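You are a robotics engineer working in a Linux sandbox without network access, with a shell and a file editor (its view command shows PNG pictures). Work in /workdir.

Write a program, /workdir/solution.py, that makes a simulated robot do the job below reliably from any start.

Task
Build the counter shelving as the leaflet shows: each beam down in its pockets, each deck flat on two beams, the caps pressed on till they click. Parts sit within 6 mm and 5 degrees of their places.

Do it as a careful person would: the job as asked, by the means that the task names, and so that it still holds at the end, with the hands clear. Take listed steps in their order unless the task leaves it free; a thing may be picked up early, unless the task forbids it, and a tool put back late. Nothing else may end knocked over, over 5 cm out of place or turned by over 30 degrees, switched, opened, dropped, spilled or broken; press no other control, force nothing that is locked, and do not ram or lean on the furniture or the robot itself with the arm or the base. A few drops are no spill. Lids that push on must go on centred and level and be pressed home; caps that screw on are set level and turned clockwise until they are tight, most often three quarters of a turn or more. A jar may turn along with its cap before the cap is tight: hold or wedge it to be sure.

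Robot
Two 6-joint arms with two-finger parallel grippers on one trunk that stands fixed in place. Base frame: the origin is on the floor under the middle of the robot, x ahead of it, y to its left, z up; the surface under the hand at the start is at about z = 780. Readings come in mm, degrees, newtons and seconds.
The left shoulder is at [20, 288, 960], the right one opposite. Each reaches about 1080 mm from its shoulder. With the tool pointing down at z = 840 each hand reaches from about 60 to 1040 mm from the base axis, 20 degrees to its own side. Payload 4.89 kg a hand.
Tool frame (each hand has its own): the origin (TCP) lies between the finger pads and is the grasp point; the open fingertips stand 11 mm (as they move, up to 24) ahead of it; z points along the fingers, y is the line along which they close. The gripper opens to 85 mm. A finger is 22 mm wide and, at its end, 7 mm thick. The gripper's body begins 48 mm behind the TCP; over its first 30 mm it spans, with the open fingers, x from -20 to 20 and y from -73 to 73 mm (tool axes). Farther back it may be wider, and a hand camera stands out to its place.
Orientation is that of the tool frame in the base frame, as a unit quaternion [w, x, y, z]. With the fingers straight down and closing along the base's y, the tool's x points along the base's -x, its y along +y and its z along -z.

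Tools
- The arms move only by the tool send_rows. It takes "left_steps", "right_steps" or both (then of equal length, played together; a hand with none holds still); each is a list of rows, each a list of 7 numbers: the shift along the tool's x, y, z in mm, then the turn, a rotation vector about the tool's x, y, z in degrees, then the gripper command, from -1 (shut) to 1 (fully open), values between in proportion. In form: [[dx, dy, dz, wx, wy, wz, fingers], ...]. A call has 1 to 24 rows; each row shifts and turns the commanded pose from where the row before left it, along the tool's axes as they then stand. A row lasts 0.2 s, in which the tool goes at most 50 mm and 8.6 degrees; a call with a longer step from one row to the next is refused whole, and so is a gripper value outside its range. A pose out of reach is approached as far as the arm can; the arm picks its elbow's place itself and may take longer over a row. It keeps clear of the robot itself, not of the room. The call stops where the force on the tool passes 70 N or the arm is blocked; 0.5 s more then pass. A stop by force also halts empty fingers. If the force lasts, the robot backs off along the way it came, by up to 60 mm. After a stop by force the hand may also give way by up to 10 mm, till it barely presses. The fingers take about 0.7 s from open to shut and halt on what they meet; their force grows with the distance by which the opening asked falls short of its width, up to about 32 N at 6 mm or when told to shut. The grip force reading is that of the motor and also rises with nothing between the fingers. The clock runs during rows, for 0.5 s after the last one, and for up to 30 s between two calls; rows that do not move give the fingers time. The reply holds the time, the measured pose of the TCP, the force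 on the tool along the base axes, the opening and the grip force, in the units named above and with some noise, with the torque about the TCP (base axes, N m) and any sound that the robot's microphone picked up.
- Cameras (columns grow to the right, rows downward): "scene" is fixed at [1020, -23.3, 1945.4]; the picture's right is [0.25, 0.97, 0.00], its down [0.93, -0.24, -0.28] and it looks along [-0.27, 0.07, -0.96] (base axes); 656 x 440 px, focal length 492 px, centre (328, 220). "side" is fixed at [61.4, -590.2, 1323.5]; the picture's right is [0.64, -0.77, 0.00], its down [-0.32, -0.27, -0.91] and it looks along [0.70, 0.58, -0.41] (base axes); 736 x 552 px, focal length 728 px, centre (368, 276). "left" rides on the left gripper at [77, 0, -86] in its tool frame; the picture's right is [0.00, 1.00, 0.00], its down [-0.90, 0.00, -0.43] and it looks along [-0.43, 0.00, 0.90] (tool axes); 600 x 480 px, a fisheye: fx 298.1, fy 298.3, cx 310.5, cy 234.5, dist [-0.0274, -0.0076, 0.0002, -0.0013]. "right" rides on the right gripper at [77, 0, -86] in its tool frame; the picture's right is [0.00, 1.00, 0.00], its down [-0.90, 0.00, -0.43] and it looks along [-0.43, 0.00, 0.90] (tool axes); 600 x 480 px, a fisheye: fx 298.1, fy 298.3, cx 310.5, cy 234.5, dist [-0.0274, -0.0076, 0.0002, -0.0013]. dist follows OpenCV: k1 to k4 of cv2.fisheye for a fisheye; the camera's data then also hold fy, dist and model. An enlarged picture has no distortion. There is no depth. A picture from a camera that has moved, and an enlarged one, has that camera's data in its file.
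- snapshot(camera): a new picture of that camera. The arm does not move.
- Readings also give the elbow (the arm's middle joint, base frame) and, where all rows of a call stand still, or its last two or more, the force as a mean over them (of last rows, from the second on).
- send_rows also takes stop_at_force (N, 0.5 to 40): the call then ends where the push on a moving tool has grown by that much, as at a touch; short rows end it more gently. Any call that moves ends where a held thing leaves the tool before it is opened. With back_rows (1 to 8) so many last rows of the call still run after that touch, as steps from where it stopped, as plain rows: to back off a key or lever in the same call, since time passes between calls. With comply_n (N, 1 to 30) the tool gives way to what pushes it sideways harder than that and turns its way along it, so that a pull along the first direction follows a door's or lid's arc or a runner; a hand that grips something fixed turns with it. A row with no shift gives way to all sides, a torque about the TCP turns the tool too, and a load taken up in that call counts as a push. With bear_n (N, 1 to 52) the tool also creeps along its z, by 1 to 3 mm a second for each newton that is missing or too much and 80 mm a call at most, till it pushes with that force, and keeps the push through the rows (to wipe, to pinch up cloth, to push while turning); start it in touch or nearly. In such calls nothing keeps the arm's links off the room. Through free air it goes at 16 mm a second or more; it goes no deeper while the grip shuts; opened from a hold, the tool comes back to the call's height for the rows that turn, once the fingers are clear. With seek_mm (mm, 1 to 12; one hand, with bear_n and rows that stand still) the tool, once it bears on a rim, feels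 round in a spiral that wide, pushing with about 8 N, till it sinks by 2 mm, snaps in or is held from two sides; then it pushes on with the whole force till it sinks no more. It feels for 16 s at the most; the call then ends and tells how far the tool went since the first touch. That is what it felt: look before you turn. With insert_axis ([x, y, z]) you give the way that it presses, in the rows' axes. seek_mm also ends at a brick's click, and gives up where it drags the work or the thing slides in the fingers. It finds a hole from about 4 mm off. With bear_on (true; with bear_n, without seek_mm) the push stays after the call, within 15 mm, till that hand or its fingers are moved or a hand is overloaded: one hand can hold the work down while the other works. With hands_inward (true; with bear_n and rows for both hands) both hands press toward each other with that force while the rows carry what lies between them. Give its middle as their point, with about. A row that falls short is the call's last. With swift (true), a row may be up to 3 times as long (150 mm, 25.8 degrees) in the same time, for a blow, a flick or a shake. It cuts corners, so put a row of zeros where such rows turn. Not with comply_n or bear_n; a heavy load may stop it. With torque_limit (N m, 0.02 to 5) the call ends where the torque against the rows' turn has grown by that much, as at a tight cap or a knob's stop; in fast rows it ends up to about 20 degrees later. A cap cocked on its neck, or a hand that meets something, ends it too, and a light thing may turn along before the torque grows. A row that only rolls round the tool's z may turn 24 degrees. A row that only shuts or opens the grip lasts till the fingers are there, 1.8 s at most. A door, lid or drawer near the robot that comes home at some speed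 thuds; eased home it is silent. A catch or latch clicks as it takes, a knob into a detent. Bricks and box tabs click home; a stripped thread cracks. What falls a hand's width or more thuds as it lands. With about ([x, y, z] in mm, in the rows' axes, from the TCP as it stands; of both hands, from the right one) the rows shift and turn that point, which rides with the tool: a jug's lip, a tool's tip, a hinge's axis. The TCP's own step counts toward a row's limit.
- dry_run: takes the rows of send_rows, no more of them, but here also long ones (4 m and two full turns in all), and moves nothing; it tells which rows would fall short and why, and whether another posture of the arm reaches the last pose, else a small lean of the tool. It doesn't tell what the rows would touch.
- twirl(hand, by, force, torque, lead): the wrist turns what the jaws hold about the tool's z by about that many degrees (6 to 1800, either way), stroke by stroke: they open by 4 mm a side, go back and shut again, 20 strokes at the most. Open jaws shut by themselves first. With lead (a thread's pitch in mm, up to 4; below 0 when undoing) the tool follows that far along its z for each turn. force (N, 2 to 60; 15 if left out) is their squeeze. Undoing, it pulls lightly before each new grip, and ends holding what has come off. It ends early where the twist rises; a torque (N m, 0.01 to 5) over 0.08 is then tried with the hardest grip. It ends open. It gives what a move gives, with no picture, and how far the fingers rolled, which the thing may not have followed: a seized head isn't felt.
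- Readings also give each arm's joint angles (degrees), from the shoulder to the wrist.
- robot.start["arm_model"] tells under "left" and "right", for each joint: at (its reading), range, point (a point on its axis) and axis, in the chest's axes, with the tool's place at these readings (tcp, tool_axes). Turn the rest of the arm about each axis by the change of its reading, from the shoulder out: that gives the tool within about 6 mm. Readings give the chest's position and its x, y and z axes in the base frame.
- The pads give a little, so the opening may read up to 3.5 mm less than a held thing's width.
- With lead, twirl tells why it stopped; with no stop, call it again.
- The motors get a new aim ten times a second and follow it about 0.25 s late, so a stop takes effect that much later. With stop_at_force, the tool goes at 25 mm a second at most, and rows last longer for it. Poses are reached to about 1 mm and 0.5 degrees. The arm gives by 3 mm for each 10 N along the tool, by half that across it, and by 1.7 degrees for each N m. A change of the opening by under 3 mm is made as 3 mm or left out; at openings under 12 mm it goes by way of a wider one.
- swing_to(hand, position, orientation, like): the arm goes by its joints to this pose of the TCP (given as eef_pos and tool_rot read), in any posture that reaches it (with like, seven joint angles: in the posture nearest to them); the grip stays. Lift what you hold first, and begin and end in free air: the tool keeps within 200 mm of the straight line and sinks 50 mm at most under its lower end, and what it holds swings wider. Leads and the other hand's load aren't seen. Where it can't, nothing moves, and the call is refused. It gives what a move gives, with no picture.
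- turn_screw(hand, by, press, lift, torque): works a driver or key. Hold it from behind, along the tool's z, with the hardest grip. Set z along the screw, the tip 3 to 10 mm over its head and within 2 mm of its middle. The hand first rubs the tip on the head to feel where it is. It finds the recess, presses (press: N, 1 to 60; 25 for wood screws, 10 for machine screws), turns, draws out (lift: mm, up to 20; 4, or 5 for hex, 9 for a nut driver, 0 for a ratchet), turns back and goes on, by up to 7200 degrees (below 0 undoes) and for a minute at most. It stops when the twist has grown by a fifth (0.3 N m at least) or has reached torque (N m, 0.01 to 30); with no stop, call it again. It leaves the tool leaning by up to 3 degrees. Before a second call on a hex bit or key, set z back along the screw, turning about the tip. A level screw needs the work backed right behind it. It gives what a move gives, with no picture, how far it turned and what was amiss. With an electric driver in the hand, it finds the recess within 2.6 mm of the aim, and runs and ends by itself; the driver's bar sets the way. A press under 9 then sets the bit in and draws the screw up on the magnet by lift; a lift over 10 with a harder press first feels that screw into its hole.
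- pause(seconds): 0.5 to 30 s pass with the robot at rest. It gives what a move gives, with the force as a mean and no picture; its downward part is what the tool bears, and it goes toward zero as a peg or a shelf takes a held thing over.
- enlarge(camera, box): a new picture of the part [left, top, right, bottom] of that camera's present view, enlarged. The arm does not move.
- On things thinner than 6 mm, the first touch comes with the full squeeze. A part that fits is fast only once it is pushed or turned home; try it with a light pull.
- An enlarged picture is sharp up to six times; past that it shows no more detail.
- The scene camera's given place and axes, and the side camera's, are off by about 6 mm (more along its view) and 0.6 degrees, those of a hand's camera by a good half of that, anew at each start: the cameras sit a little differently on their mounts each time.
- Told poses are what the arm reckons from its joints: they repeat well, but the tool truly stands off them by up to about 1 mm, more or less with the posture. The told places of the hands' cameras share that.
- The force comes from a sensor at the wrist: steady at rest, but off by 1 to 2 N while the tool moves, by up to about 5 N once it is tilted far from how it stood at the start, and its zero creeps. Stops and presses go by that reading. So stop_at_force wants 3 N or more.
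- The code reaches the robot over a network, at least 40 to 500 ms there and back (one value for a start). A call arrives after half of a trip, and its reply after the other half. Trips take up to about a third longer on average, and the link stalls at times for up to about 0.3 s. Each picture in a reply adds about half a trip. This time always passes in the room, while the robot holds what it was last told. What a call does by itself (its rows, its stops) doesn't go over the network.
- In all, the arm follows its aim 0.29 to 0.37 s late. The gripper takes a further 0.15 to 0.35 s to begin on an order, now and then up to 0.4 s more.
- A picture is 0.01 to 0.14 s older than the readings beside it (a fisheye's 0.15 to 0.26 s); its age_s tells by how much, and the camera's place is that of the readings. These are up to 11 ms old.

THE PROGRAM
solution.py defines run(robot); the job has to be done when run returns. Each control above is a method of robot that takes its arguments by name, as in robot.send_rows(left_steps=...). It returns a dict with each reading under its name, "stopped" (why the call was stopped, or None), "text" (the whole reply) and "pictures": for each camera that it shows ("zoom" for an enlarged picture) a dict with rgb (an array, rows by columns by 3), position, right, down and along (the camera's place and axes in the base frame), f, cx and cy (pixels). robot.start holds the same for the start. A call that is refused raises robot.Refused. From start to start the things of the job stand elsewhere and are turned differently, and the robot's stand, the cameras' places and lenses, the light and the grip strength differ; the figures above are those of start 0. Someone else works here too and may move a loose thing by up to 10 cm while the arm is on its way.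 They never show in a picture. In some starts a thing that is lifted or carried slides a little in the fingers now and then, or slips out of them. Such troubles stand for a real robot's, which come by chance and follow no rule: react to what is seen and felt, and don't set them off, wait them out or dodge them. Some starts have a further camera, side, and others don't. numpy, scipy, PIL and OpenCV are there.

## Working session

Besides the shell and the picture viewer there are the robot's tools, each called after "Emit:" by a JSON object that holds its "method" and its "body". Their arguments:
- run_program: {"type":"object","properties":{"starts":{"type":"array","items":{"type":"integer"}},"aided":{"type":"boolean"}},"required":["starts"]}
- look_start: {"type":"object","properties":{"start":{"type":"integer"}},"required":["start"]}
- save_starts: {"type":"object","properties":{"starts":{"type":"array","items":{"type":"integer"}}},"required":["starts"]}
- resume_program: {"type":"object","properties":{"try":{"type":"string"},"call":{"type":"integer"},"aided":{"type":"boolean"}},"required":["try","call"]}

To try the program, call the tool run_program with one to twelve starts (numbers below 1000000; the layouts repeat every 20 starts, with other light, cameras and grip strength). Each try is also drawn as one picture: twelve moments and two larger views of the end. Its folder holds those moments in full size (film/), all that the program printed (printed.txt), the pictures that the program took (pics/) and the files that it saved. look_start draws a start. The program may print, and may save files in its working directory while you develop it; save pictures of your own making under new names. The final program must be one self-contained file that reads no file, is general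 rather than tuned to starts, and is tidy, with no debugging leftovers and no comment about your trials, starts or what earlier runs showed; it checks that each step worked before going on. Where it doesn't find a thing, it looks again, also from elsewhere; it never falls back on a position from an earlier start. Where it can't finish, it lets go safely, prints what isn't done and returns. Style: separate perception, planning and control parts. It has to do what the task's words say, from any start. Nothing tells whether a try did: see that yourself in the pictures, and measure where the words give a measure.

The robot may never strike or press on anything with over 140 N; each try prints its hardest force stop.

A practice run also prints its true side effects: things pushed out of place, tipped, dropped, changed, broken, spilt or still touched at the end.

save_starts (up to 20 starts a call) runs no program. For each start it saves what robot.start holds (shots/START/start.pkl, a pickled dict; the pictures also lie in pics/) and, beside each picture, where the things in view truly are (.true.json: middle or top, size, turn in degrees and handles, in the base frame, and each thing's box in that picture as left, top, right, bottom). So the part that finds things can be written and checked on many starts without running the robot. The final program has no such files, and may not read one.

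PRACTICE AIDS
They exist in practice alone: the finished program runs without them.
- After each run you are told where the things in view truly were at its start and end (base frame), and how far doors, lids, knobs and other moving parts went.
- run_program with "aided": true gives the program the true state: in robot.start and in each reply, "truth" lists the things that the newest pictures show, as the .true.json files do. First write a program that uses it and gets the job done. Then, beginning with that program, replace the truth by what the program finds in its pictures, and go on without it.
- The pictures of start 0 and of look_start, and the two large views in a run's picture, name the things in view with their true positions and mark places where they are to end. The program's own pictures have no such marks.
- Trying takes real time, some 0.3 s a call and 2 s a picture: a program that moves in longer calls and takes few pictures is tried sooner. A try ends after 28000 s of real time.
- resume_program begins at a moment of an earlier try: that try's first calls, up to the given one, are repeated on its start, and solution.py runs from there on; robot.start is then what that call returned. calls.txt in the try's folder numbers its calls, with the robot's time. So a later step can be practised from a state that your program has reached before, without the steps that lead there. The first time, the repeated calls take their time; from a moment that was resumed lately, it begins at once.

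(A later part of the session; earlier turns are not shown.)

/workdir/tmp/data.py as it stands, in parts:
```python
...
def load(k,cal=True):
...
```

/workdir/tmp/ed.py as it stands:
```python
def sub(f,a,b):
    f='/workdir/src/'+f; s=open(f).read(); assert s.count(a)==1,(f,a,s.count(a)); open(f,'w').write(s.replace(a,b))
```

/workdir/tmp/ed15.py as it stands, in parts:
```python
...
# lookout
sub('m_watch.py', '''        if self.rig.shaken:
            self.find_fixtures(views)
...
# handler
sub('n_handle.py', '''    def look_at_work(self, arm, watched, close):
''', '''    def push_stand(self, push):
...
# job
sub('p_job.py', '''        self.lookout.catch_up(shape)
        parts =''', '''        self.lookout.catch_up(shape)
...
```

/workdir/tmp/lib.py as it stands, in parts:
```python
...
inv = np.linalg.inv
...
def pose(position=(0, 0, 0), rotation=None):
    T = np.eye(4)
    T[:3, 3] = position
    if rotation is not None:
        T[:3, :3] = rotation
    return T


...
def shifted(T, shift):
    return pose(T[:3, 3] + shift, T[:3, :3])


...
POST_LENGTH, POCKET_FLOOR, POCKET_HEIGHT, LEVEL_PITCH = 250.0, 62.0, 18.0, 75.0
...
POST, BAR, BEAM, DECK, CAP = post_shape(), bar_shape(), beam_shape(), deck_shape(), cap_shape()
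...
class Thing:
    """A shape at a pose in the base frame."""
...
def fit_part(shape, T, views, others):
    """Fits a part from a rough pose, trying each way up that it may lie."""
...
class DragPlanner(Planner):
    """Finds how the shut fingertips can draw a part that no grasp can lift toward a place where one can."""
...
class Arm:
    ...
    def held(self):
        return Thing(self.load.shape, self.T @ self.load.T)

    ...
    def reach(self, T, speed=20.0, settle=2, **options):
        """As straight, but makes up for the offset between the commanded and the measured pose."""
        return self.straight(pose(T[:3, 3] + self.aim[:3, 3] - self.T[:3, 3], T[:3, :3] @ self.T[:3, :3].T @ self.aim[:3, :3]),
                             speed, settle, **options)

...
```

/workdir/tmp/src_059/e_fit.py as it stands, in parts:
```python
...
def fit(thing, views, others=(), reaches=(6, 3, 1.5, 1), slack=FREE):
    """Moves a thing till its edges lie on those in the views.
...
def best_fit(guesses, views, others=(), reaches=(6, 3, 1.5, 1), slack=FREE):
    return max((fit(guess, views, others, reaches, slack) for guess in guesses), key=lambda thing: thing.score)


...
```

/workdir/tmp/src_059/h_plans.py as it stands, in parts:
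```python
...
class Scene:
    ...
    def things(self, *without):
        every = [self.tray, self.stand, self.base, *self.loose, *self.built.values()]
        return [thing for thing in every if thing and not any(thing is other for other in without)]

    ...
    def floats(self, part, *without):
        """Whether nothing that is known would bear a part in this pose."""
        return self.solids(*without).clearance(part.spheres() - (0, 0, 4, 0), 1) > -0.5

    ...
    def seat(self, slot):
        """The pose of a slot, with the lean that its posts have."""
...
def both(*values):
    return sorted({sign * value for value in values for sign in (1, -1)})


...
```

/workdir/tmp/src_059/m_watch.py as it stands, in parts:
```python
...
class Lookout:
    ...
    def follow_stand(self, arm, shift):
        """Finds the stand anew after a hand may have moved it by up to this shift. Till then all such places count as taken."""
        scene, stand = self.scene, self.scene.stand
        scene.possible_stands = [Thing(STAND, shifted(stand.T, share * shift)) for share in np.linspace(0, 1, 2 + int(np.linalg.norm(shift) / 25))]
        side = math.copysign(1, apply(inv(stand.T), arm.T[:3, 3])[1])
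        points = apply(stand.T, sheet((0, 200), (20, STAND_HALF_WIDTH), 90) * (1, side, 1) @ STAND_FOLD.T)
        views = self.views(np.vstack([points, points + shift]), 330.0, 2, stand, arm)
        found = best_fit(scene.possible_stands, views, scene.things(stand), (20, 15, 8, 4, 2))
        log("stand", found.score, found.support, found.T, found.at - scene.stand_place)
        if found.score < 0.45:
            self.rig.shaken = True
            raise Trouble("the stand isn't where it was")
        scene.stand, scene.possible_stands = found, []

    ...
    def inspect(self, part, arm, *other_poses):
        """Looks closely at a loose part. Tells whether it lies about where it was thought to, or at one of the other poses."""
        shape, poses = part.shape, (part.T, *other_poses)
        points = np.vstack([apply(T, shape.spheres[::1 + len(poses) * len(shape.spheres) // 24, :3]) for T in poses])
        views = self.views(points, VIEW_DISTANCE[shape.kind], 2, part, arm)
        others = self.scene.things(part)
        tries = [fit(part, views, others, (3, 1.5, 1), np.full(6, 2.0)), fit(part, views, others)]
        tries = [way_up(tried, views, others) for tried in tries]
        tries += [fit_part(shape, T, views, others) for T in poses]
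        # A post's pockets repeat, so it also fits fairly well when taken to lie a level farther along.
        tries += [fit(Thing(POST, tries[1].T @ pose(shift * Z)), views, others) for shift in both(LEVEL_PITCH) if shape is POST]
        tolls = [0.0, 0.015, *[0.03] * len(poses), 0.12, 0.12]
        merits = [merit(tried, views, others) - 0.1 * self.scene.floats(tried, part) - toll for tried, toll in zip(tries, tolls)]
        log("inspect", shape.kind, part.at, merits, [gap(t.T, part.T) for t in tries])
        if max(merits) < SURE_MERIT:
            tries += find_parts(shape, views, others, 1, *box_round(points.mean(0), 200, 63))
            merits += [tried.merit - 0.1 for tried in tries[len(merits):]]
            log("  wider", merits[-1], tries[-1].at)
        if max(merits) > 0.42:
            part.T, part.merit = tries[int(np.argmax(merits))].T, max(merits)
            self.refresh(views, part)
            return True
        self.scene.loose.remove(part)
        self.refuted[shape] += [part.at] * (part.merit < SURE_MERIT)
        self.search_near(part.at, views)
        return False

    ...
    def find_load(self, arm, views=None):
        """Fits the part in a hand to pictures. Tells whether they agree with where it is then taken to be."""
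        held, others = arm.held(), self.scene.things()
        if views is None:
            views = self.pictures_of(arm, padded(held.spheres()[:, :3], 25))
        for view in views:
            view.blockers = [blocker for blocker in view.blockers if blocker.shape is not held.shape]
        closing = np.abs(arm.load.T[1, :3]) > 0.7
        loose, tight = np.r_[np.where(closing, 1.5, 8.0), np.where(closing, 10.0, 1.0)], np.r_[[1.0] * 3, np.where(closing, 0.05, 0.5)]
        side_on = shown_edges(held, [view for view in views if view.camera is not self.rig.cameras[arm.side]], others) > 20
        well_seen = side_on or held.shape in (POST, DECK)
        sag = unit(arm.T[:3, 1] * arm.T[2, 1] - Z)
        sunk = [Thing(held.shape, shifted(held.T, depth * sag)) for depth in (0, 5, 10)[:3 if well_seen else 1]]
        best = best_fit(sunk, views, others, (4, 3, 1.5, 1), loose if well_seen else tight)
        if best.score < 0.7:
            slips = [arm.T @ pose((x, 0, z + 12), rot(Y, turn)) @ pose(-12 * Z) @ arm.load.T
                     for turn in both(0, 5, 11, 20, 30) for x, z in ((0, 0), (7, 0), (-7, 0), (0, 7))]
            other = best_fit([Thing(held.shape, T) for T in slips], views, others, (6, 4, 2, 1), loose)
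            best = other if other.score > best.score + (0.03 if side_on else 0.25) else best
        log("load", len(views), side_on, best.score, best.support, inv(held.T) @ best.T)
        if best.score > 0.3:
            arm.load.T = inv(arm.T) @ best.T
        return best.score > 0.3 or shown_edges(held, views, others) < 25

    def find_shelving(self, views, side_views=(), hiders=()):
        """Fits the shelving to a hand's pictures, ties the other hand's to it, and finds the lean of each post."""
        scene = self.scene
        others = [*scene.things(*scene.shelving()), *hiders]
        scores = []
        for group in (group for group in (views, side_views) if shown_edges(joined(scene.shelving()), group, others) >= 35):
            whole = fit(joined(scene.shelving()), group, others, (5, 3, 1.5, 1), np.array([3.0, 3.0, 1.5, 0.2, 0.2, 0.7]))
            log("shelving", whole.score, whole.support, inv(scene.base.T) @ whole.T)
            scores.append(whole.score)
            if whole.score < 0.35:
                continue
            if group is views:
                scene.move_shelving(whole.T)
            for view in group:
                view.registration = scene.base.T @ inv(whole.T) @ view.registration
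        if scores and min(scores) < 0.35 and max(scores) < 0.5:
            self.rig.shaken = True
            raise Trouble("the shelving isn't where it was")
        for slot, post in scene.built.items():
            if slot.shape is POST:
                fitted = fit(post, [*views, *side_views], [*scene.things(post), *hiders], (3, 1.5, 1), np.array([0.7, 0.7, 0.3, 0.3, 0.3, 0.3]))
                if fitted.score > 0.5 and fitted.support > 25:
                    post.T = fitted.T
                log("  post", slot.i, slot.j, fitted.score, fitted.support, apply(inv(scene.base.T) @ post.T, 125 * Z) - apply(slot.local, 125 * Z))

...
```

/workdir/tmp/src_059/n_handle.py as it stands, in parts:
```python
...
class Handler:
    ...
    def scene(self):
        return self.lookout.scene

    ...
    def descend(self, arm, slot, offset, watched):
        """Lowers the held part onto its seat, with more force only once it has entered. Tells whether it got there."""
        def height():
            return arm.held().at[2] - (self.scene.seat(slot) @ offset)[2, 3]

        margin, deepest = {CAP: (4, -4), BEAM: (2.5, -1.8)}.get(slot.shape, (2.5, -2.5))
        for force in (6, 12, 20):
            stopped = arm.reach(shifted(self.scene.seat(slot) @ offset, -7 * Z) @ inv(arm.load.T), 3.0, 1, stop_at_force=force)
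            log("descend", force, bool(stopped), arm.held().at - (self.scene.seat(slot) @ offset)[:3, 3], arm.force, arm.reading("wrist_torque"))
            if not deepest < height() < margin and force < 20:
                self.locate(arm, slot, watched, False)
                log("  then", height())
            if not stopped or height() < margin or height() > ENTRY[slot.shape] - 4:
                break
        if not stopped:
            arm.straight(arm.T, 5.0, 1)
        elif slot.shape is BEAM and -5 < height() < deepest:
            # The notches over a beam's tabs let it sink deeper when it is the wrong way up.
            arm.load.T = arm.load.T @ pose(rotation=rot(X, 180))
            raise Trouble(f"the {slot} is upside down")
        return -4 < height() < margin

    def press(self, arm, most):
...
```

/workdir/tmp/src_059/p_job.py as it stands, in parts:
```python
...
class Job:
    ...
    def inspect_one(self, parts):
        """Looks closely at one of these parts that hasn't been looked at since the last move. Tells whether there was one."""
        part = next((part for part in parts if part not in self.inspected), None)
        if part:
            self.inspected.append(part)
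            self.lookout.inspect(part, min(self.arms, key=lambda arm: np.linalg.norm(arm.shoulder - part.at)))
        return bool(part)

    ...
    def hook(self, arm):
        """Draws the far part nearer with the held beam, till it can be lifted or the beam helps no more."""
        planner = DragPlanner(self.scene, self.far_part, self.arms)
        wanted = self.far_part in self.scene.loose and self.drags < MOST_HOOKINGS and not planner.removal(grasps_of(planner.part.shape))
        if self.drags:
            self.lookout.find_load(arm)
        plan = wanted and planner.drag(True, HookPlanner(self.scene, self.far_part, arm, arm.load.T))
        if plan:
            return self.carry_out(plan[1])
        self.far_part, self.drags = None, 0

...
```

```bash
cd /workdir/tmp; cat > ed17.py <<'EOF'
from ed import sub
sub('m_watch.py','''        tries += [fit_part(shape, T, views, others) for T in poses]
        # A post's pockets repeat, so it also fits fairly well when taken to lie a level farther along.
        tries += [fit(Thing(POST, tries[1].T @ pose(shift * Z)), views, others) for shift in both(LEVEL_PITCH) if shape is POST]
        tolls = [0.0, 0.015, *[0.03] * len(poses), 0.12, 0.12]
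''','''        tries += [fit_part(shape, T, views, others) for T in poses]
        tolls, best = [0.0, 0.015, *[0.03] * len(poses)], max(tries, key=lambda tried: tried.score)
        for shift in both(LEVEL_PITCH) if shape is POST else ():
            # A post's pockets repeat, so it also fits fairly well when taken to lie a level farther along.
            farther = fit(Thing(POST, best.T @ pose(shift * Z)), views, others)
            tries += [farther, fit(Thing(POST, farther.T @ pose(-shift * Z)), views, others)]
            tolls += [0.12, 0.03]
''')
sub('m_watch.py','''            merits += [tried.merit - 0.1 for tried in tries[len(merits):]]
''','''            merits += [tried.merit - 0.1 - 0.15 * self.scene.floats(tried, part) for tried in tries[len(merits):]]
''')
sub('m_watch.py','''                     for turn in both(0, 5, 11, 20, 30) for x, z in ((0, 0), (7, 0), (-7, 0), (0, 7))]
''','''                     for turn in both(0, 5, 11, 20, 30) for x, z in ((0, 0), (7, 0), (-7, 0), (0, 7))]
            slips += [best.T @ pose(shift * Z) for shift in both(LEVEL_PITCH) if held.shape is POST and side_on]
''')
sub('m_watch.py','''        if scores and min(scores) < 0.35 and max(scores) < 0.5:
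''','''        if scores and min(scores) < 0.35 and max(scores) < 0.39:
''')
sub('m_watch.py','''        found = best_fit(scene.possible_stands, views, scene.things(stand), (20, 15, 8, 4, 2))
''','''        others = scene.things(stand)
        fits = [fit(stand, views, others, (3, 1.5, 1)), best_fit(scene.possible_stands, views, others, (20, 15, 8, 4, 2))]
        found = max(fits, key=lambda fitted: fitted.score)
''')
sub('n_handle.py','''        margin, deepest = {CAP: (4, -4), BEAM: (2.5, -1.8)}.get(slot.shape, (2.5, -2.5))
        for force in (6, 12, 20):
            stopped = arm.reach(shifted(self.scene.seat(slot) @ offset, -7 * Z) @ inv(arm.load.T), 3.0, 1, stop_at_force=force)
''','''        margin, deepest = {CAP: (4, -4), BEAM: (2.5, -1.8)}.get(slot.shape, (2.5, -2.5))
        touched = False
        for force in (6, 12, 20):
            stopped = arm.reach(shifted(self.scene.seat(slot) @ offset, -7 * Z) @ inv(arm.load.T), 3.0, 1, stop_at_force=force)
            touched = touched or bool(stopped)
''')
sub('n_handle.py','''        return -4 < height() < margin
''','''        return touched and -4 < height() < margin
''')
sub('p_job.py','''        planner = DragPlanner(self.scene, self.far_part, self.arms)
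        wanted =''','''        if self.drags and self.far_part in self.scene.loose and self.inspect_one([self.far_part]):
            return
        planner = DragPlanner(self.scene, self.far_part, self.arms)
        wanted =''')
EOF
python3 ed17.py; cd ..; sed -n 1,186p src/e_fit.py; grep -n "def floats" -A16 src/h_plans.py
```

```text
# ---------------------------------------------------------------- perception: fitting shapes to edges

def grazes(view, thing):
    """Whether a view looks from low down at a post that lies flat."""
    return thing.shape is POST and abs(thing.T[2, 1]) > 0.9 and 0 < unit(view.eye - thing.at)[2] < 0.4


class Sighting:
    """The edge points of a thing that one view should show, matched to the edges in its picture."""

    def __init__(self, view, thing, hiders):
        self.view = view
        edges, R = (GLOSSY_POST if grazes(view, thing) else thing.shape).edges, thing.T[:3, :3]
        points = apply(thing.T, edges[:, :3])
        uv, depth = view.project(points)
        sight = (view.eye - points) @ R
        sight /= np.linalg.norm(sight, axis=1, keepdims=True)
        one, two = (sight * edges[:, 6:9]).sum(1), (sight * edges[:, 9:12]).sum(1)
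        shown = np.where(edges[:, 18] > 0, one * two < 0, np.minimum(one, two) > np.where(one == two, 0.25, 0)) & view.contains(uv, 4) & (depth > 25)
        shown &= (edges[:, 19] == 0) | (edges[:, 19] * one * view.f / depth > 3)
        shown &= np.abs((sight * edges[:, 3:6]).sum(1)) < 0.96
        shown[shown] = ~hiders.hide(view.eye, points[shown])
        self.edges = edges[shown]

    def match(self, T, reach):
        """Looks up to reach (mm) across each edge. Sets the offsets (mm), their weights and their gradients."""
        view, edges, R = self.view, self.edges, T[:3, :3]
        self.points = apply(T, edges[:, :3])
        uv, depth = view.project(self.points)
        along = view.project(self.points + edges[:, 3:6] @ R.T)[0] - uv
        outward = view.project(self.points + edges[:, 12:15] @ R.T)[0] - uv
        along /= np.maximum(np.linalg.norm(along, axis=1, keepdims=True), 1e-9)
        normal = along[:, ::-1] * (1, -1)
        normal *= np.where((normal * outward).sum(1) < 0, -1, 1)[:, None]
        self.pixel = float(np.median(depth)) / view.f
        span = max(reach / self.pixel, 2.0)
        step = max(span / 10, 0.7)
        offsets = np.arange(-math.ceil(span / step) - 2, math.ceil(span / step) + 3) * step
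        places = uv[:, None] + offsets[:, None] * normal[:, None]
        image = view.blurred(0.7 if step < 1.2 else 1.5)
        sideways = along[:, None] * min(1.2 / self.pixel, 4.0)
        profile = sum(sample(image, places + k * sideways) for k in (-1, 0, 1))
        profile = np.log(profile) if span > 5 else profile / profile.mean(1, keepdims=True)
        change = profile[:, :-2] - profile[:, 2:]
        contrast = edges[:, None, 15:18]
        response = np.where(contrast.any(2), (change * contrast).sum(2), np.abs(change).mean(2))
        peak = (response[:, 1:-1] >= response[:, :-2]) & (response[:, 1:-1] > response[:, 2:])
        strength = np.maximum(response[:, 1:-1], 0) * peak
        strength = strength ** 2 / (strength ** 2 + 0.06 ** 2) * strength ** 0.3
        best = np.argmax(strength * (1 - 0.5 * (offsets[2:-2] / offsets[-1]) ** 2), axis=1)
        rows = np.arange(len(best))
        before, top, after = (response[rows, best + k] for k in range(3))
        fraction = np.clip(0.5 * (before - after) / np.minimum(before - 2 * top + after, -1e-9), -0.5, 0.5)
        self.weight = peak[rows, best] * np.maximum(top, 0) ** 2 / (top ** 2 + 0.06 ** 2)
        self.offset = (offsets[best + 2] + fraction * step) * depth / view.f
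        slope = -((uv - view.centre) * normal).sum(1, keepdims=True) / view.f
        self.gradient = np.hstack([normal, slope]) @ view.T[:3, :3].T

    def jacobian(self, centre):
        """Change of the offsets with a shift (mm) of the thing and a turn (degrees) about the centre."""
        return np.hstack([self.gradient, np.cross(self.points - centre, self.gradient) * (math.pi / 180)])


def sightings_of(thing, views, others):
    points = apply(thing.T, thing.shape.edges[::3, :3])
    found = [Sighting(view, thing, Solids([thing, *others, *view.blockers])) for view in views
             if view.contains(view.project(points)[0]).any()]
    return [s for s in found if len(s.edges) >= 4]


def shown_edges(thing, views, others):
    return sum(len(s.edges) for s in sightings_of(thing, views, others))


FREE = np.array([30.0, 30.0, 30.0, 20.0, 20.0, 20.0])


def fit(thing, views, others=(), reaches=(6, 3, 1.5, 1), slack=FREE):
    """Moves a thing till its edges lie on those in the views.

    slack tells how far it may shift (mm) along and turn (degrees) about its own axes. The result's
    score is the share of its visible edge points that were found; its support is their number."""
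    T, sightings = thing.T, []
    for stage, reach in enumerate(reaches):
        if stage % 2 == 0:
            sightings = sightings_of(Thing(thing.shape, T), views, others)
        if not sightings:
            return Thing(thing.shape, thing.T, 0.0)
        for s in sightings:
            s.match(T, reach)
        J = np.vstack([s.jacobian(T[:3, 3]) for s in sightings])
        J = np.hstack([J[:, :3] @ T[:3, :3], J[:, 3:] @ T[:3, :3]])
        offset, weight = (np.concatenate([getattr(s, name) for s in sightings]) for name in ("offset", "weight"))
        noise = np.concatenate([np.full(len(s.offset), math.hypot(0.25, 0.6 * s.pixel)) for s in sightings])
        back = inv(T) @ thing.T
        pull, step = np.r_[back[:3, 3], turn_of(back[:3, :3])] / slack ** 2, np.zeros(6)
        for scale in np.geomspace(max(reach, 1.0), max(reach / 4, 0.4), 5):
            w = weight / (1 + ((offset - J @ step) / np.maximum(scale, noise)) ** 2) ** 2 / (3 * noise) ** 2
            step = np.linalg.solve((J.T * w) @ J + np.diag(slack ** -2.0), (J.T * w) @ offset + pull)
        T = T @ pose(step[:3], rot_vec(step[3:]))
    found = weight * np.exp(-0.5 * ((offset - J @ step) / (1.8 * noise)) ** 2)
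    return Thing(thing.shape, T, float(found.sum() / (len(found) + 3)), float(found.sum()))


def slid(thing, views, others, axis, shifts):
    """The shift along one of its axes at which most of a thing's cross edges are met, and their number."""
    counts = np.zeros(len(shifts))
    for s in sightings_of(thing, views, others):
        edges = s.edges[np.abs(s.edges[:, 3:6] @ axis) < 0.8]
        if len(edges):
            s.edges = np.tile(edges, (len(shifts), 1))
            s.edges[:, :3] += np.repeat(shifts, len(edges))[:, None] * axis
            s.match(thing.T, 2.0)
            counts += (s.weight * np.exp(-0.5 * (s.offset / 1.5) ** 2)).reshape(len(shifts), -1).sum(1) - 0.3 * len(edges)
    return counts.max(), Thing(thing.shape, thing.T @ pose(shifts[counts.argmax()] * axis))


def best_fit(guesses, views, others=(), reaches=(6, 3, 1.5, 1), slack=FREE):
    return max((fit(guess, views, others, reaches, slack) for guess in guesses), key=lambda thing: thing.score)


# ---------------------------------------------------------------- perception: camera calibration

def ray_gaps(eye_a, rays_a, eye_b, rays_b):
    """How far two rays pass each other, and their lengths to that place."""
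    across, base = np.cross(rays_a, rays_b), eye_b - eye_a
    square = np.maximum((across ** 2).sum(1), 1e-9)
    lengths = [(np.cross(base, rays) * across).sum(1) / square for rays in (rays_b, rays_a)]
    return (base * across).sum(1) / np.sqrt(square), *lengths


def feature_pairs(views):
    """Pixels that show the same spot in two views."""
    sift, matcher, features, pairs = cv2.SIFT_create(1200, contrastThreshold=0.015), cv2.BFMatcher(), [], []
    for view in views:
        clear = 1 - cv2.dilate(view.covered(view.blockers), np.ones((15, 15), np.uint8))
        points, marks = sift.detectAndCompute(cv2.cvtColor(view.rgb, cv2.COLOR_RGB2GRAY), clear)
        features.append((np.array([p.pt for p in points]) - 0.25, marks))
    for (a, (uv_a, marks_a)), (b, (uv_b, marks_b)) in itertools.combinations(zip(views, features), 2):
        if min(len(uv_a), len(uv_b)) < 10 or np.linalg.norm(a.eye - b.eye) < 60:
            continue
        good = [(m.queryIdx, m.trainIdx) for m, n in matcher.knnMatch(marks_a, marks_b, k=2) if m.distance < 0.75 * n.distance]
        if len(good) >= 8:
            at_a, at_b = uv_a[[i for i, _ in good]], uv_b[[j for _, j in good]]
            miss, *lengths = ray_gaps(a.eye, a.rays(at_a), b.eye, b.rays(at_b))
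            keep = np.flatnonzero((np.abs(miss) < 20) & (np.min(lengths, 0) > 120) & (np.max(lengths, 0) < 800))
            keep = keep[::1 + len(keep) // 60]
            if len(keep) >= 6:
                pairs.append((a, at_a[keep], b, at_b[keep]))
    return pairs


def finger_offset(views):
    """Where the TCP lies in the frame of the camera that took these views, all with the hand wide open."""
    steady = copy.copy(views[0])
    steady.rgb, steady.told = np.mean([view.rgb for view in views], 0), CAMERA_MOUNT
    steady.layers, steady.blockers = {}, []
    shape = finger_shape()
    guesses = [Thing(shape, pose(shift)) for shift in itertools.product((-5, 0, 5), (-4, 0, 4), (-6, 0, 6))]
    fingers = best_fit(guesses, [steady], reaches=(4, 3, 2, 1, 0.6), slack=np.array([8, 8, 8, 0.02, 0.02, 0.02]))
    if fingers.score < 0.5:
        raise Trouble("a hand's camera doesn't show its fingers")
    return apply(inv(steady.T), fingers.at - 7 * Z)


def calibrate(views):
    """Corrects the cameras' told places, so that the views agree with each other and with the fingers."""
    cameras = list(dict.fromkeys(view.camera for view in views))
    seen = [finger_offset([view for view in views if view.camera is camera]) for camera in cameras]
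    told, pairs = apply(inv(CAMERA_MOUNT), -7 * Z), feature_pairs(views)

    def misses(turns):
        for camera, turn, offset in zip(cameras, turns.reshape(-1, 3), seen):
            camera.correction = pose(told - rot_vec(turn) @ offset, rot_vec(turn))
        terms = [turns * 1.5]
        for a, at_a, b, at_b in pairs:
            miss, length_a, length_b = ray_gaps(a.eye, a.rays(at_a), b.eye, b.rays(at_b))
            terms.append(miss * 900 / np.clip(length_a + length_b, 500, 2000))
        return np.concatenate(terms)

    turns = np.full(3 * len(cameras), 1e-3)
    for scale in (3.0, 1.0, 0.6):
        turns = optimize.least_squares(misses, turns, loss="cauchy", f_scale=scale, max_nfev=20).x
    misses(turns)
76:    def floats(self, part, *without):
77-        """Whether nothing that is known would bear a part in this pose."""
78-        return self.solids(*without).clearance(part.spheres() - (0, 0, 4, 0), 1) > -0.5
79-
80-    def shelving(self):
81-        return [self.base, *self.built.values()]
82-
83-    def move_tray(self, T):
84-        change = T @ inv(self.tray.T)
85-        for thing in [self.tray, *(part for part in self.loose if self.level_under(part.at) != TABLE_Z)]:
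86-            thing.T = change @ thing.T
87-
88-    def move_shelving(self, T):
89-        change = T @ inv(self.base.T)
90-        for thing in self.shelving():
91-            thing.T = change @ thing.T
92-
```

```bash
cd /workdir; grep -h "descend" runs/05[169]_*/log.txt runs/04[456]_*/log.txt | awk '{print $0}' | grep -E "descend 6(\.0+)? False" | head -30; grep -h "descend" runs/059_*/log.txt | wc -l; grep -h "descend" runs/059_start247/log.txt | head
```

```text
c178 p66 t429 descend 6 False [-0.27 0.30 -6.55] [-1.70 -0.30 -2.10] [0.06 -0.14 0.06]
c787 p280 t1774 descend 6 False [0.31 0.46 13.2] [0.30 -0.10 0.10] [0.00 0.03 -0.06]
c796 p285 t1784 descend 6 False [0.11 -0.37 14.8] [-0.10 -0.50 0.50] [0.07 -0.03 -0.04]
c809 p293 t1796 descend 6 False [-0.41 -0.48 13.5] [0.00 0.10 0.40] [-0.01 -0.04 -0.04]
c843 p310 t1845 descend 6 False [0.51 1.81 53.5] [2.10 -0.40 0.20] [0.02 0.31 0.02]
c859 p321 t1860 descend 6 False [0.56 1.96 53.6] [2.10 -0.50 0.00] [0.04 0.31 0.02]
c875 p332 t1875 descend 6 False [0.47 2.48 54.6] [2.00 -0.50 0.20] [0.03 0.30 0.02]
c917 p346 t1962 descend 6 False [-0.16 0.63 5.36] [0.00 -0.40 0.50] [0.05 -0.02 -0.07]
c930 p354 t1975 descend 6 False [0.14 0.10 9.23] [0.00 -0.20 0.10] [0.02 -0.01 -0.04]
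c939 p359 t1984 descend 6 False [0.58 -0.06 1.03] [0.00 -0.30 3.90] [0.04 -0.01 -0.04]
c597 p238 t1368 descend 6 False [-0.71 -0.41 40.5] [-0.30 -0.10 0.50] [0.02 -0.06 0.03]
c613 p249 t1382 descend 6 False [-0.71 -0.53 40.6] [-0.20 -0.20 0.60] [0.03 -0.04 0.03]
c629 p260 t1397 descend 6 False [-0.72 -0.45 40.7] [-0.30 -0.50 0.50] [0.07 -0.04 0.03]
c651 p270 t1438 descend 6 False [-0.66 0.05 20.8] [0.00 -0.60 0.00] [0.08 -0.02 0.02]
c660 p275 t1450 descend 6 False [-0.75 0.11 14.6] [-0.20 -0.60 -0.20] [0.10 -0.04 0.03]
c669 p280 t1462 descend 6 False [-0.78 0.14 24.1] [0.30 -0.50 -0.20] [0.08 0.04 -0.01]
c386 p129 t998 descend 6 False [0.08 -0.11 -6.37] [2.90 1.10 -2.00] [-0.10 0.19 -0.10]
c395 p134 t1011 descend 6 False [0.18 -0.21 -7.35] [3.00 1.00 -1.90] [-0.08 0.22 -0.11]
c404 p139 t1024 descend 6 False [0.62 -0.90 -6.73] [4.00 1.40 -1.80] [-0.09 0.32 -0.13]
c424 p146 t1061 descend 6 False [-0.69 -0.33 -7.57] [3.40 1.40 -2.10] [-0.10 0.22 -0.14]
c433 p151 t1074 descend 6 False [0.45 -0.16 -6.99] [2.80 1.60 -1.70] [-0.11 0.22 -0.17]
c442 p156 t1087 descend 6 False [0.10 -0.07 -6.96] [3.60 1.10 -1.50] [-0.07 0.30 -0.11]
95
c69 p28 t213 descend 6 True [-0.10 0.38 -0.08] [-0.40 2.30 0.00] [-0.20 -0.22 -0.21]
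c129 p47 t363 descend 6 True [-1.21 -0.41 0.78] [-0.70 1.40 -1.10] [-0.11 -0.40 -0.23]
c205 p68 t559 descend 6 True [-0.09 -0.37 0.20] [-0.30 2.50 0.00] [0.01 -0.26 -0.18]
c301 p94 t850 descend 6 True [0.61 -0.13 0.23] [1.20 1.60 1.80] [-0.17 0.14 -0.11]
c346 p111 t989 descend 6 True [0.52 0.49 -0.35] [-0.40 0.10 0.00] [-0.03 -0.02 0.04]
c389 p128 t1090 descend 6 True [0.19 0.45 -0.41] [-0.10 -0.10 0.30] [0.12 0.04 0.05]
c419 p139 t1169 descend 6 True [0.03 -0.49 1.00] [-0.30 -0.50 2.00] [0.09 -0.11 -0.03]
c524 p175 t1438 descend 6 True [-0.23 -0.41 -0.12] [0.10 0.10 1.00] [-0.11 0.05 0.05]
c570 p194 t1547 descend 6 True [0.24 -0.55 0.21] [-0.40 -0.40 1.70] [-0.04 -0.05 0.03]
c598 p205 t1613 descend 6 True [0.03 -0.31 0.93] [-0.50 0.10 1.40] [0.05 -0.10 0.03]
```

```bash
cd /workdir; grep -rn "leant" runs/*/log.txt runs/*/printed.txt runs/*/calls.txt 2>/dev/null | cut -c1-260 | head -40; grep -n "load" runs/059_start230/log.txt | sed -n 1,14p | cut -c1-200; cat tmp/dev.py
```

```text
runs/029_start133/log.txt:86:c122 p46 t289    reply [the right forearm leant on something, up to 6 N] [the right forearm leant on something, up to 6 N]
runs/030_start137/log.txt:153:c271 p87 t712    reply [the right forearm leant on something, up to 9 N] [the right forearm leant on something, up to 9 N]
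runs/041_start127/log.txt:124:c210 p70 t528    reply [the right forearm leant on something, up to 20 N] [the right forearm leant on something, up to 20 N]
runs/041_start127/log.txt:128:c212 p71 t537    reply [the right forearm leant on something, up to 20 N] [the right forearm leant on something, up to 20 N]
runs/045_start178/log.txt:147:c216 p80 t584    reply [the left forearm leant on something, up to 6 N] [the left forearm leant on something, up to 6 N]
runs/046_start197/log.txt:204:c454 p131 t1322    reply [the right forearm leant on something, up to 63 N hardest press of base, trunk or arm so far: 63 N] [the right forearm leant on something, up to 63 N hardest press of base, trunk or arm so far]
runs/046_start197/log.txt:206:c455 p131 t1323    reply [the right forearm leant on something, up to 63 N hardest press of base, trunk or arm so far: 63 N] [the right forearm leant on something, up to 63 N hardest press of base, trunk or arm so far]
runs/046_start197/log.txt:207:c456 p131 t1325    reply [the right forearm leant on something, up to 8 N hardest press of base, trunk or arm so far: 63 N] [the right forearm leant on something, up to 8 N hardest press of base, trunk or arm so far]
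runs/056_start236/log.txt:186:c329 p100 t852    reply [the right forearm leant on something, up to 17 N] [the right forearm leant on something, up to 17 N]
runs/056_start236/log.txt:188:c330 p100 t854    reply [the right forearm leant on something, up to 11 N] [the right forearm leant on something, up to 11 N]
runs/056_start236/log.txt:191:c332 p100 t859    reply [the right forearm leant on something, up to 19 N] [the right forearm leant on something, up to 19 N]
runs/059_start237/log.txt:130:c312 p94 t784    reply [the right forearm leant on something, up to 15 N] [the right forearm leant on something, up to 15 N]
runs/059_start237/log.txt:132:c313 p94 t786    reply [the right forearm leant on something, up to 11 N] [the right forearm leant on something, up to 11 N]
runs/059_start237/log.txt:299:c705 p199 t1910    reply [the left forearm leant on something, up to 37 N hardest press of base, trunk or arm so far: 37 N] [the left forearm leant on something, up to 37 N hardest press of base, trunk or arm so far]
runs/059_start237/log.txt:301:c706 p199 t1912    reply [the left forearm leant on something, up to 37 N hardest press of base, trunk or arm so far: 37 N] [the left forearm leant on something, up to 37 N hardest press of base, trunk or arm so far]
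runs/059_start256/log.txt:125:c227 p70 t527    reply [the right wrist leant on something, up to 10 N] [the right wrist leant on something, up to 10 N]
24:c77 p29 t190 load 1 False 0.74 63.5 [-0.32 -0.13 -0.45 0.08 0.25 -0.03]
38:c126 p48 t306 load 1 False 0.74 63.4 [0.65 -0.20 0.88 -0.16 -0.35 0.00]
47:c144 p52 t344 load 1 False 0.89 72.7 [-0.04 0.40 -0.02 -0.43 0.01 0.03]
61:c163 p59 t399 load 1 False 0.69 103.0 [0.87 0.90 2.91 0.35 0.19 -0.23]
65:c168 p61 t414 load 2 True 0.60 125.9 [-1.83 -1.04 -5.99 -5.93 0.06 -0.04]
68:c171 p63 t417 load 2 True 0.62 129.5 [0.25 0.01 -1.97 -0.01 0.01 0.12]
72:c176 p66 t422 load 3 True 0.61 168.9 [0.15 -0.23 0.15 -0.03 -0.07 0.18]
77:c180 p68 t429 load 2 True 0.71 143.7 [0.07 -0.04 1.75 0.04 0.08 0.12]
98:c218 p83 t508 load 1 False 0.87 64.1 [0.18 0.45 -0.47 0.21 -0.13 -0.02]
102:c223 p85 t522 load 2 True 0.83 138.7 [0.47 -0.41 -0.52 0.22 -0.07 -0.10]
106:c228 p88 t526 load 3 True 0.81 159.5 [-0.53 -0.92 -0.13 0.13 0.07 -0.07]
119:c251 p94 t591 load 1 False 0.84 82.3 [-0.77 -2.83 0.86 -0.33 -0.15 0.17]
124:c257 p96 t608 load 2 True 0.71 143.4 [1.14 0.20 -7.05 0.18 0.01 0.05]
128:c260 p98 t611 load 2 True 0.71 145.4 [-0.16 -0.17 0.02 -0.18 0.02 0.12]


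import pickle, os, time
LOG = []
def _fmt(v):
    if isinstance(v, np.ndarray) and v.ndim == 0: v = float(v)
    if isinstance(v, np.ndarray) and v.shape == (4, 4): return _fmt(np.r_[v[:3, 3], turn_of(v[:3, :3])])
    if isinstance(v, (np.ndarray, list, tuple)): return '[' + ' '.join(_fmt(x) for x in v) + ']'
    if isinstance(v, (float, np.floating)): return f'{v:.2f}' if abs(v) < 10 else f'{v:.1f}'
    return str(v)
RIG = []
def log(*a):
    with open('log.txt', 'a') as f:
        f.write((f'c{RIG[0].ncall} p{RIG[0].npic} t{RIG[0].reply["time_s"]:.0f} ' if RIG else '') + ' '.join(_fmt(x) for x in a) + '\n')
_init, _call, _pic = Rig.__init__, Rig.call, Rig.picture
def _i(s, robot):
    s.ncall = s.npic = 0
    _init(s, robot); RIG[:] = [s]
def _c(s, control, **k):
    s.ncall += 1; r = _call(s, control, **k)
    extra = [l[:130] for l in r['text'].split('\n') if not l.startswith(('time_s', 'left', 'right', 'chest')) and 'as much as was asked' not in l]
    if extra: log('   reply', extra, [k for k in r if not k.startswith(('time_s', 'left', 'right', 'chest', 'stopped', 'text', 'pictures'))])
    return r
def _p(s, name, crop):
    s.ncall += 1; s.npic += 1; v = _pic(s, name, crop)
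    pickle.dump((name, v.opening, [b.T for b in v.blockers], [a.width for a in s.arms.values()], JOB and JOB[0].scene and brief(JOB[0])), open(f'v{s.npic:03d}.pkl', 'wb'))
    return v
JOB = []
def brief(job):
    sc = job.scene
    return {'things': [t and (t.shape.kind, t.T) for t in [sc.tray, sc.stand, sc.base] + sc.loose], 'built': [((s.shape.kind, s.i, s.j, s.level), t.T) for s, t in sc.built.items()],
            'held': [(a.load.shape.kind, a.held().T) for a in job.arms if a.load]}
_jinit = Job.__init__
def _j(s, rig): _jinit(s, rig); JOB[:] = [s]
Job.__init__ = _j
Rig.__init__, Rig.call, Rig.picture = _i, _c, _p
SHAPES = {s.kind: s for s in (POST, BEAM, DECK, CAP, BASE, TRAY, STAND)}
def dump(rig, scene, name='state.pkl', clutter=False):
    pickle.dump({'cams': {n: (c.correction, c.table_tone) for n, c in rig.cameras.items()},
                 'things': [t and (t.shape.kind, t.T) for t in [scene.tray, scene.stand, scene.base] + scene.loose],
                 'built': [((s.shape.kind, s.i, s.j, s.level), t.T) for s, t in scene.built.items()],
                 'clutter': scene.clutter.distance.astype(np.float16) if clutter else None}, open(name, 'wb'))
def restore(rig, name, first=None):
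    d = pickle.load(open(name, 'rb'))
    for n, (c, t) in d['cams'].items():
        if rig and n in rig.cameras: rig.cameras[n].correction, rig.cameras[n].table_tone = c, t
    th = [t and Thing(SHAPES[t[0]], t[1]) for t in d['things']]
    sc = Scene(*th[:3]); sc.loose = th[3:]
    for t in sc.loose:
        if t.shape is BEAM and t.T[2, 2] < -0.7: pass
    sc.clutter = Clutter.__new__(Clutter)
    sc.clutter.distance = (pickle.load(open(first, 'rb')) if first else d)['clutter'].astype(np.float32); sc.clutter.taken = sc.clutter.distance < 0; sc.clutter.leave_out(sc.things())
    sc.built = {Slot(SHAPES[k], i, j, l): Thing(SHAPES[k], T) for (k, i, j, l), T in d['built']}
    for t in sc.things(): t.T = pose(t.at, Rotation.from_matrix(t.T[:3, :3]).as_matrix())
    return sc
def resumed(robot, name):
    import json
    first = pickle.load(open('/workdir/shots/0/start.pkl', 'rb')); d = '/workdir/shots/' + name.split('start')[1] + '/pics/000_'
    st = dict(robot.pause(seconds=0.5)); st['arm_model'] = robot.start.get('arm_model', first['arm_model'])
    st['pictures'] = {n: dict(json.load(open(d + n + '.json')), rgb=cv2.imread(d + n + '.png')) for n in ('left', 'right', 'scene')}
    robot.start = st
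    return Rig(robot)
def checkpoint(job):
    if not job.scene or any(a.load for a in job.arms): return
    n = len(job.scene.built); dump(job.rig, job.scene, f'state_c{job.rig.ncall}.pkl', True); log('CHECKPOINT built', n, 'real', round(time.time() - T0), 'cpu', round(time.process_time()), 'MB', __import__('resource').getrusage(0).ru_maxrss // 1024)
T0 = time.time()
def resume_job(robot, name, call):
    job = Job(resumed(robot, name)); job.lookout.scene = restore(job.rig, f'/workdir/runs/{name}/state_c{call}.pkl'); job.rig.ncall = call + 1; return job
```

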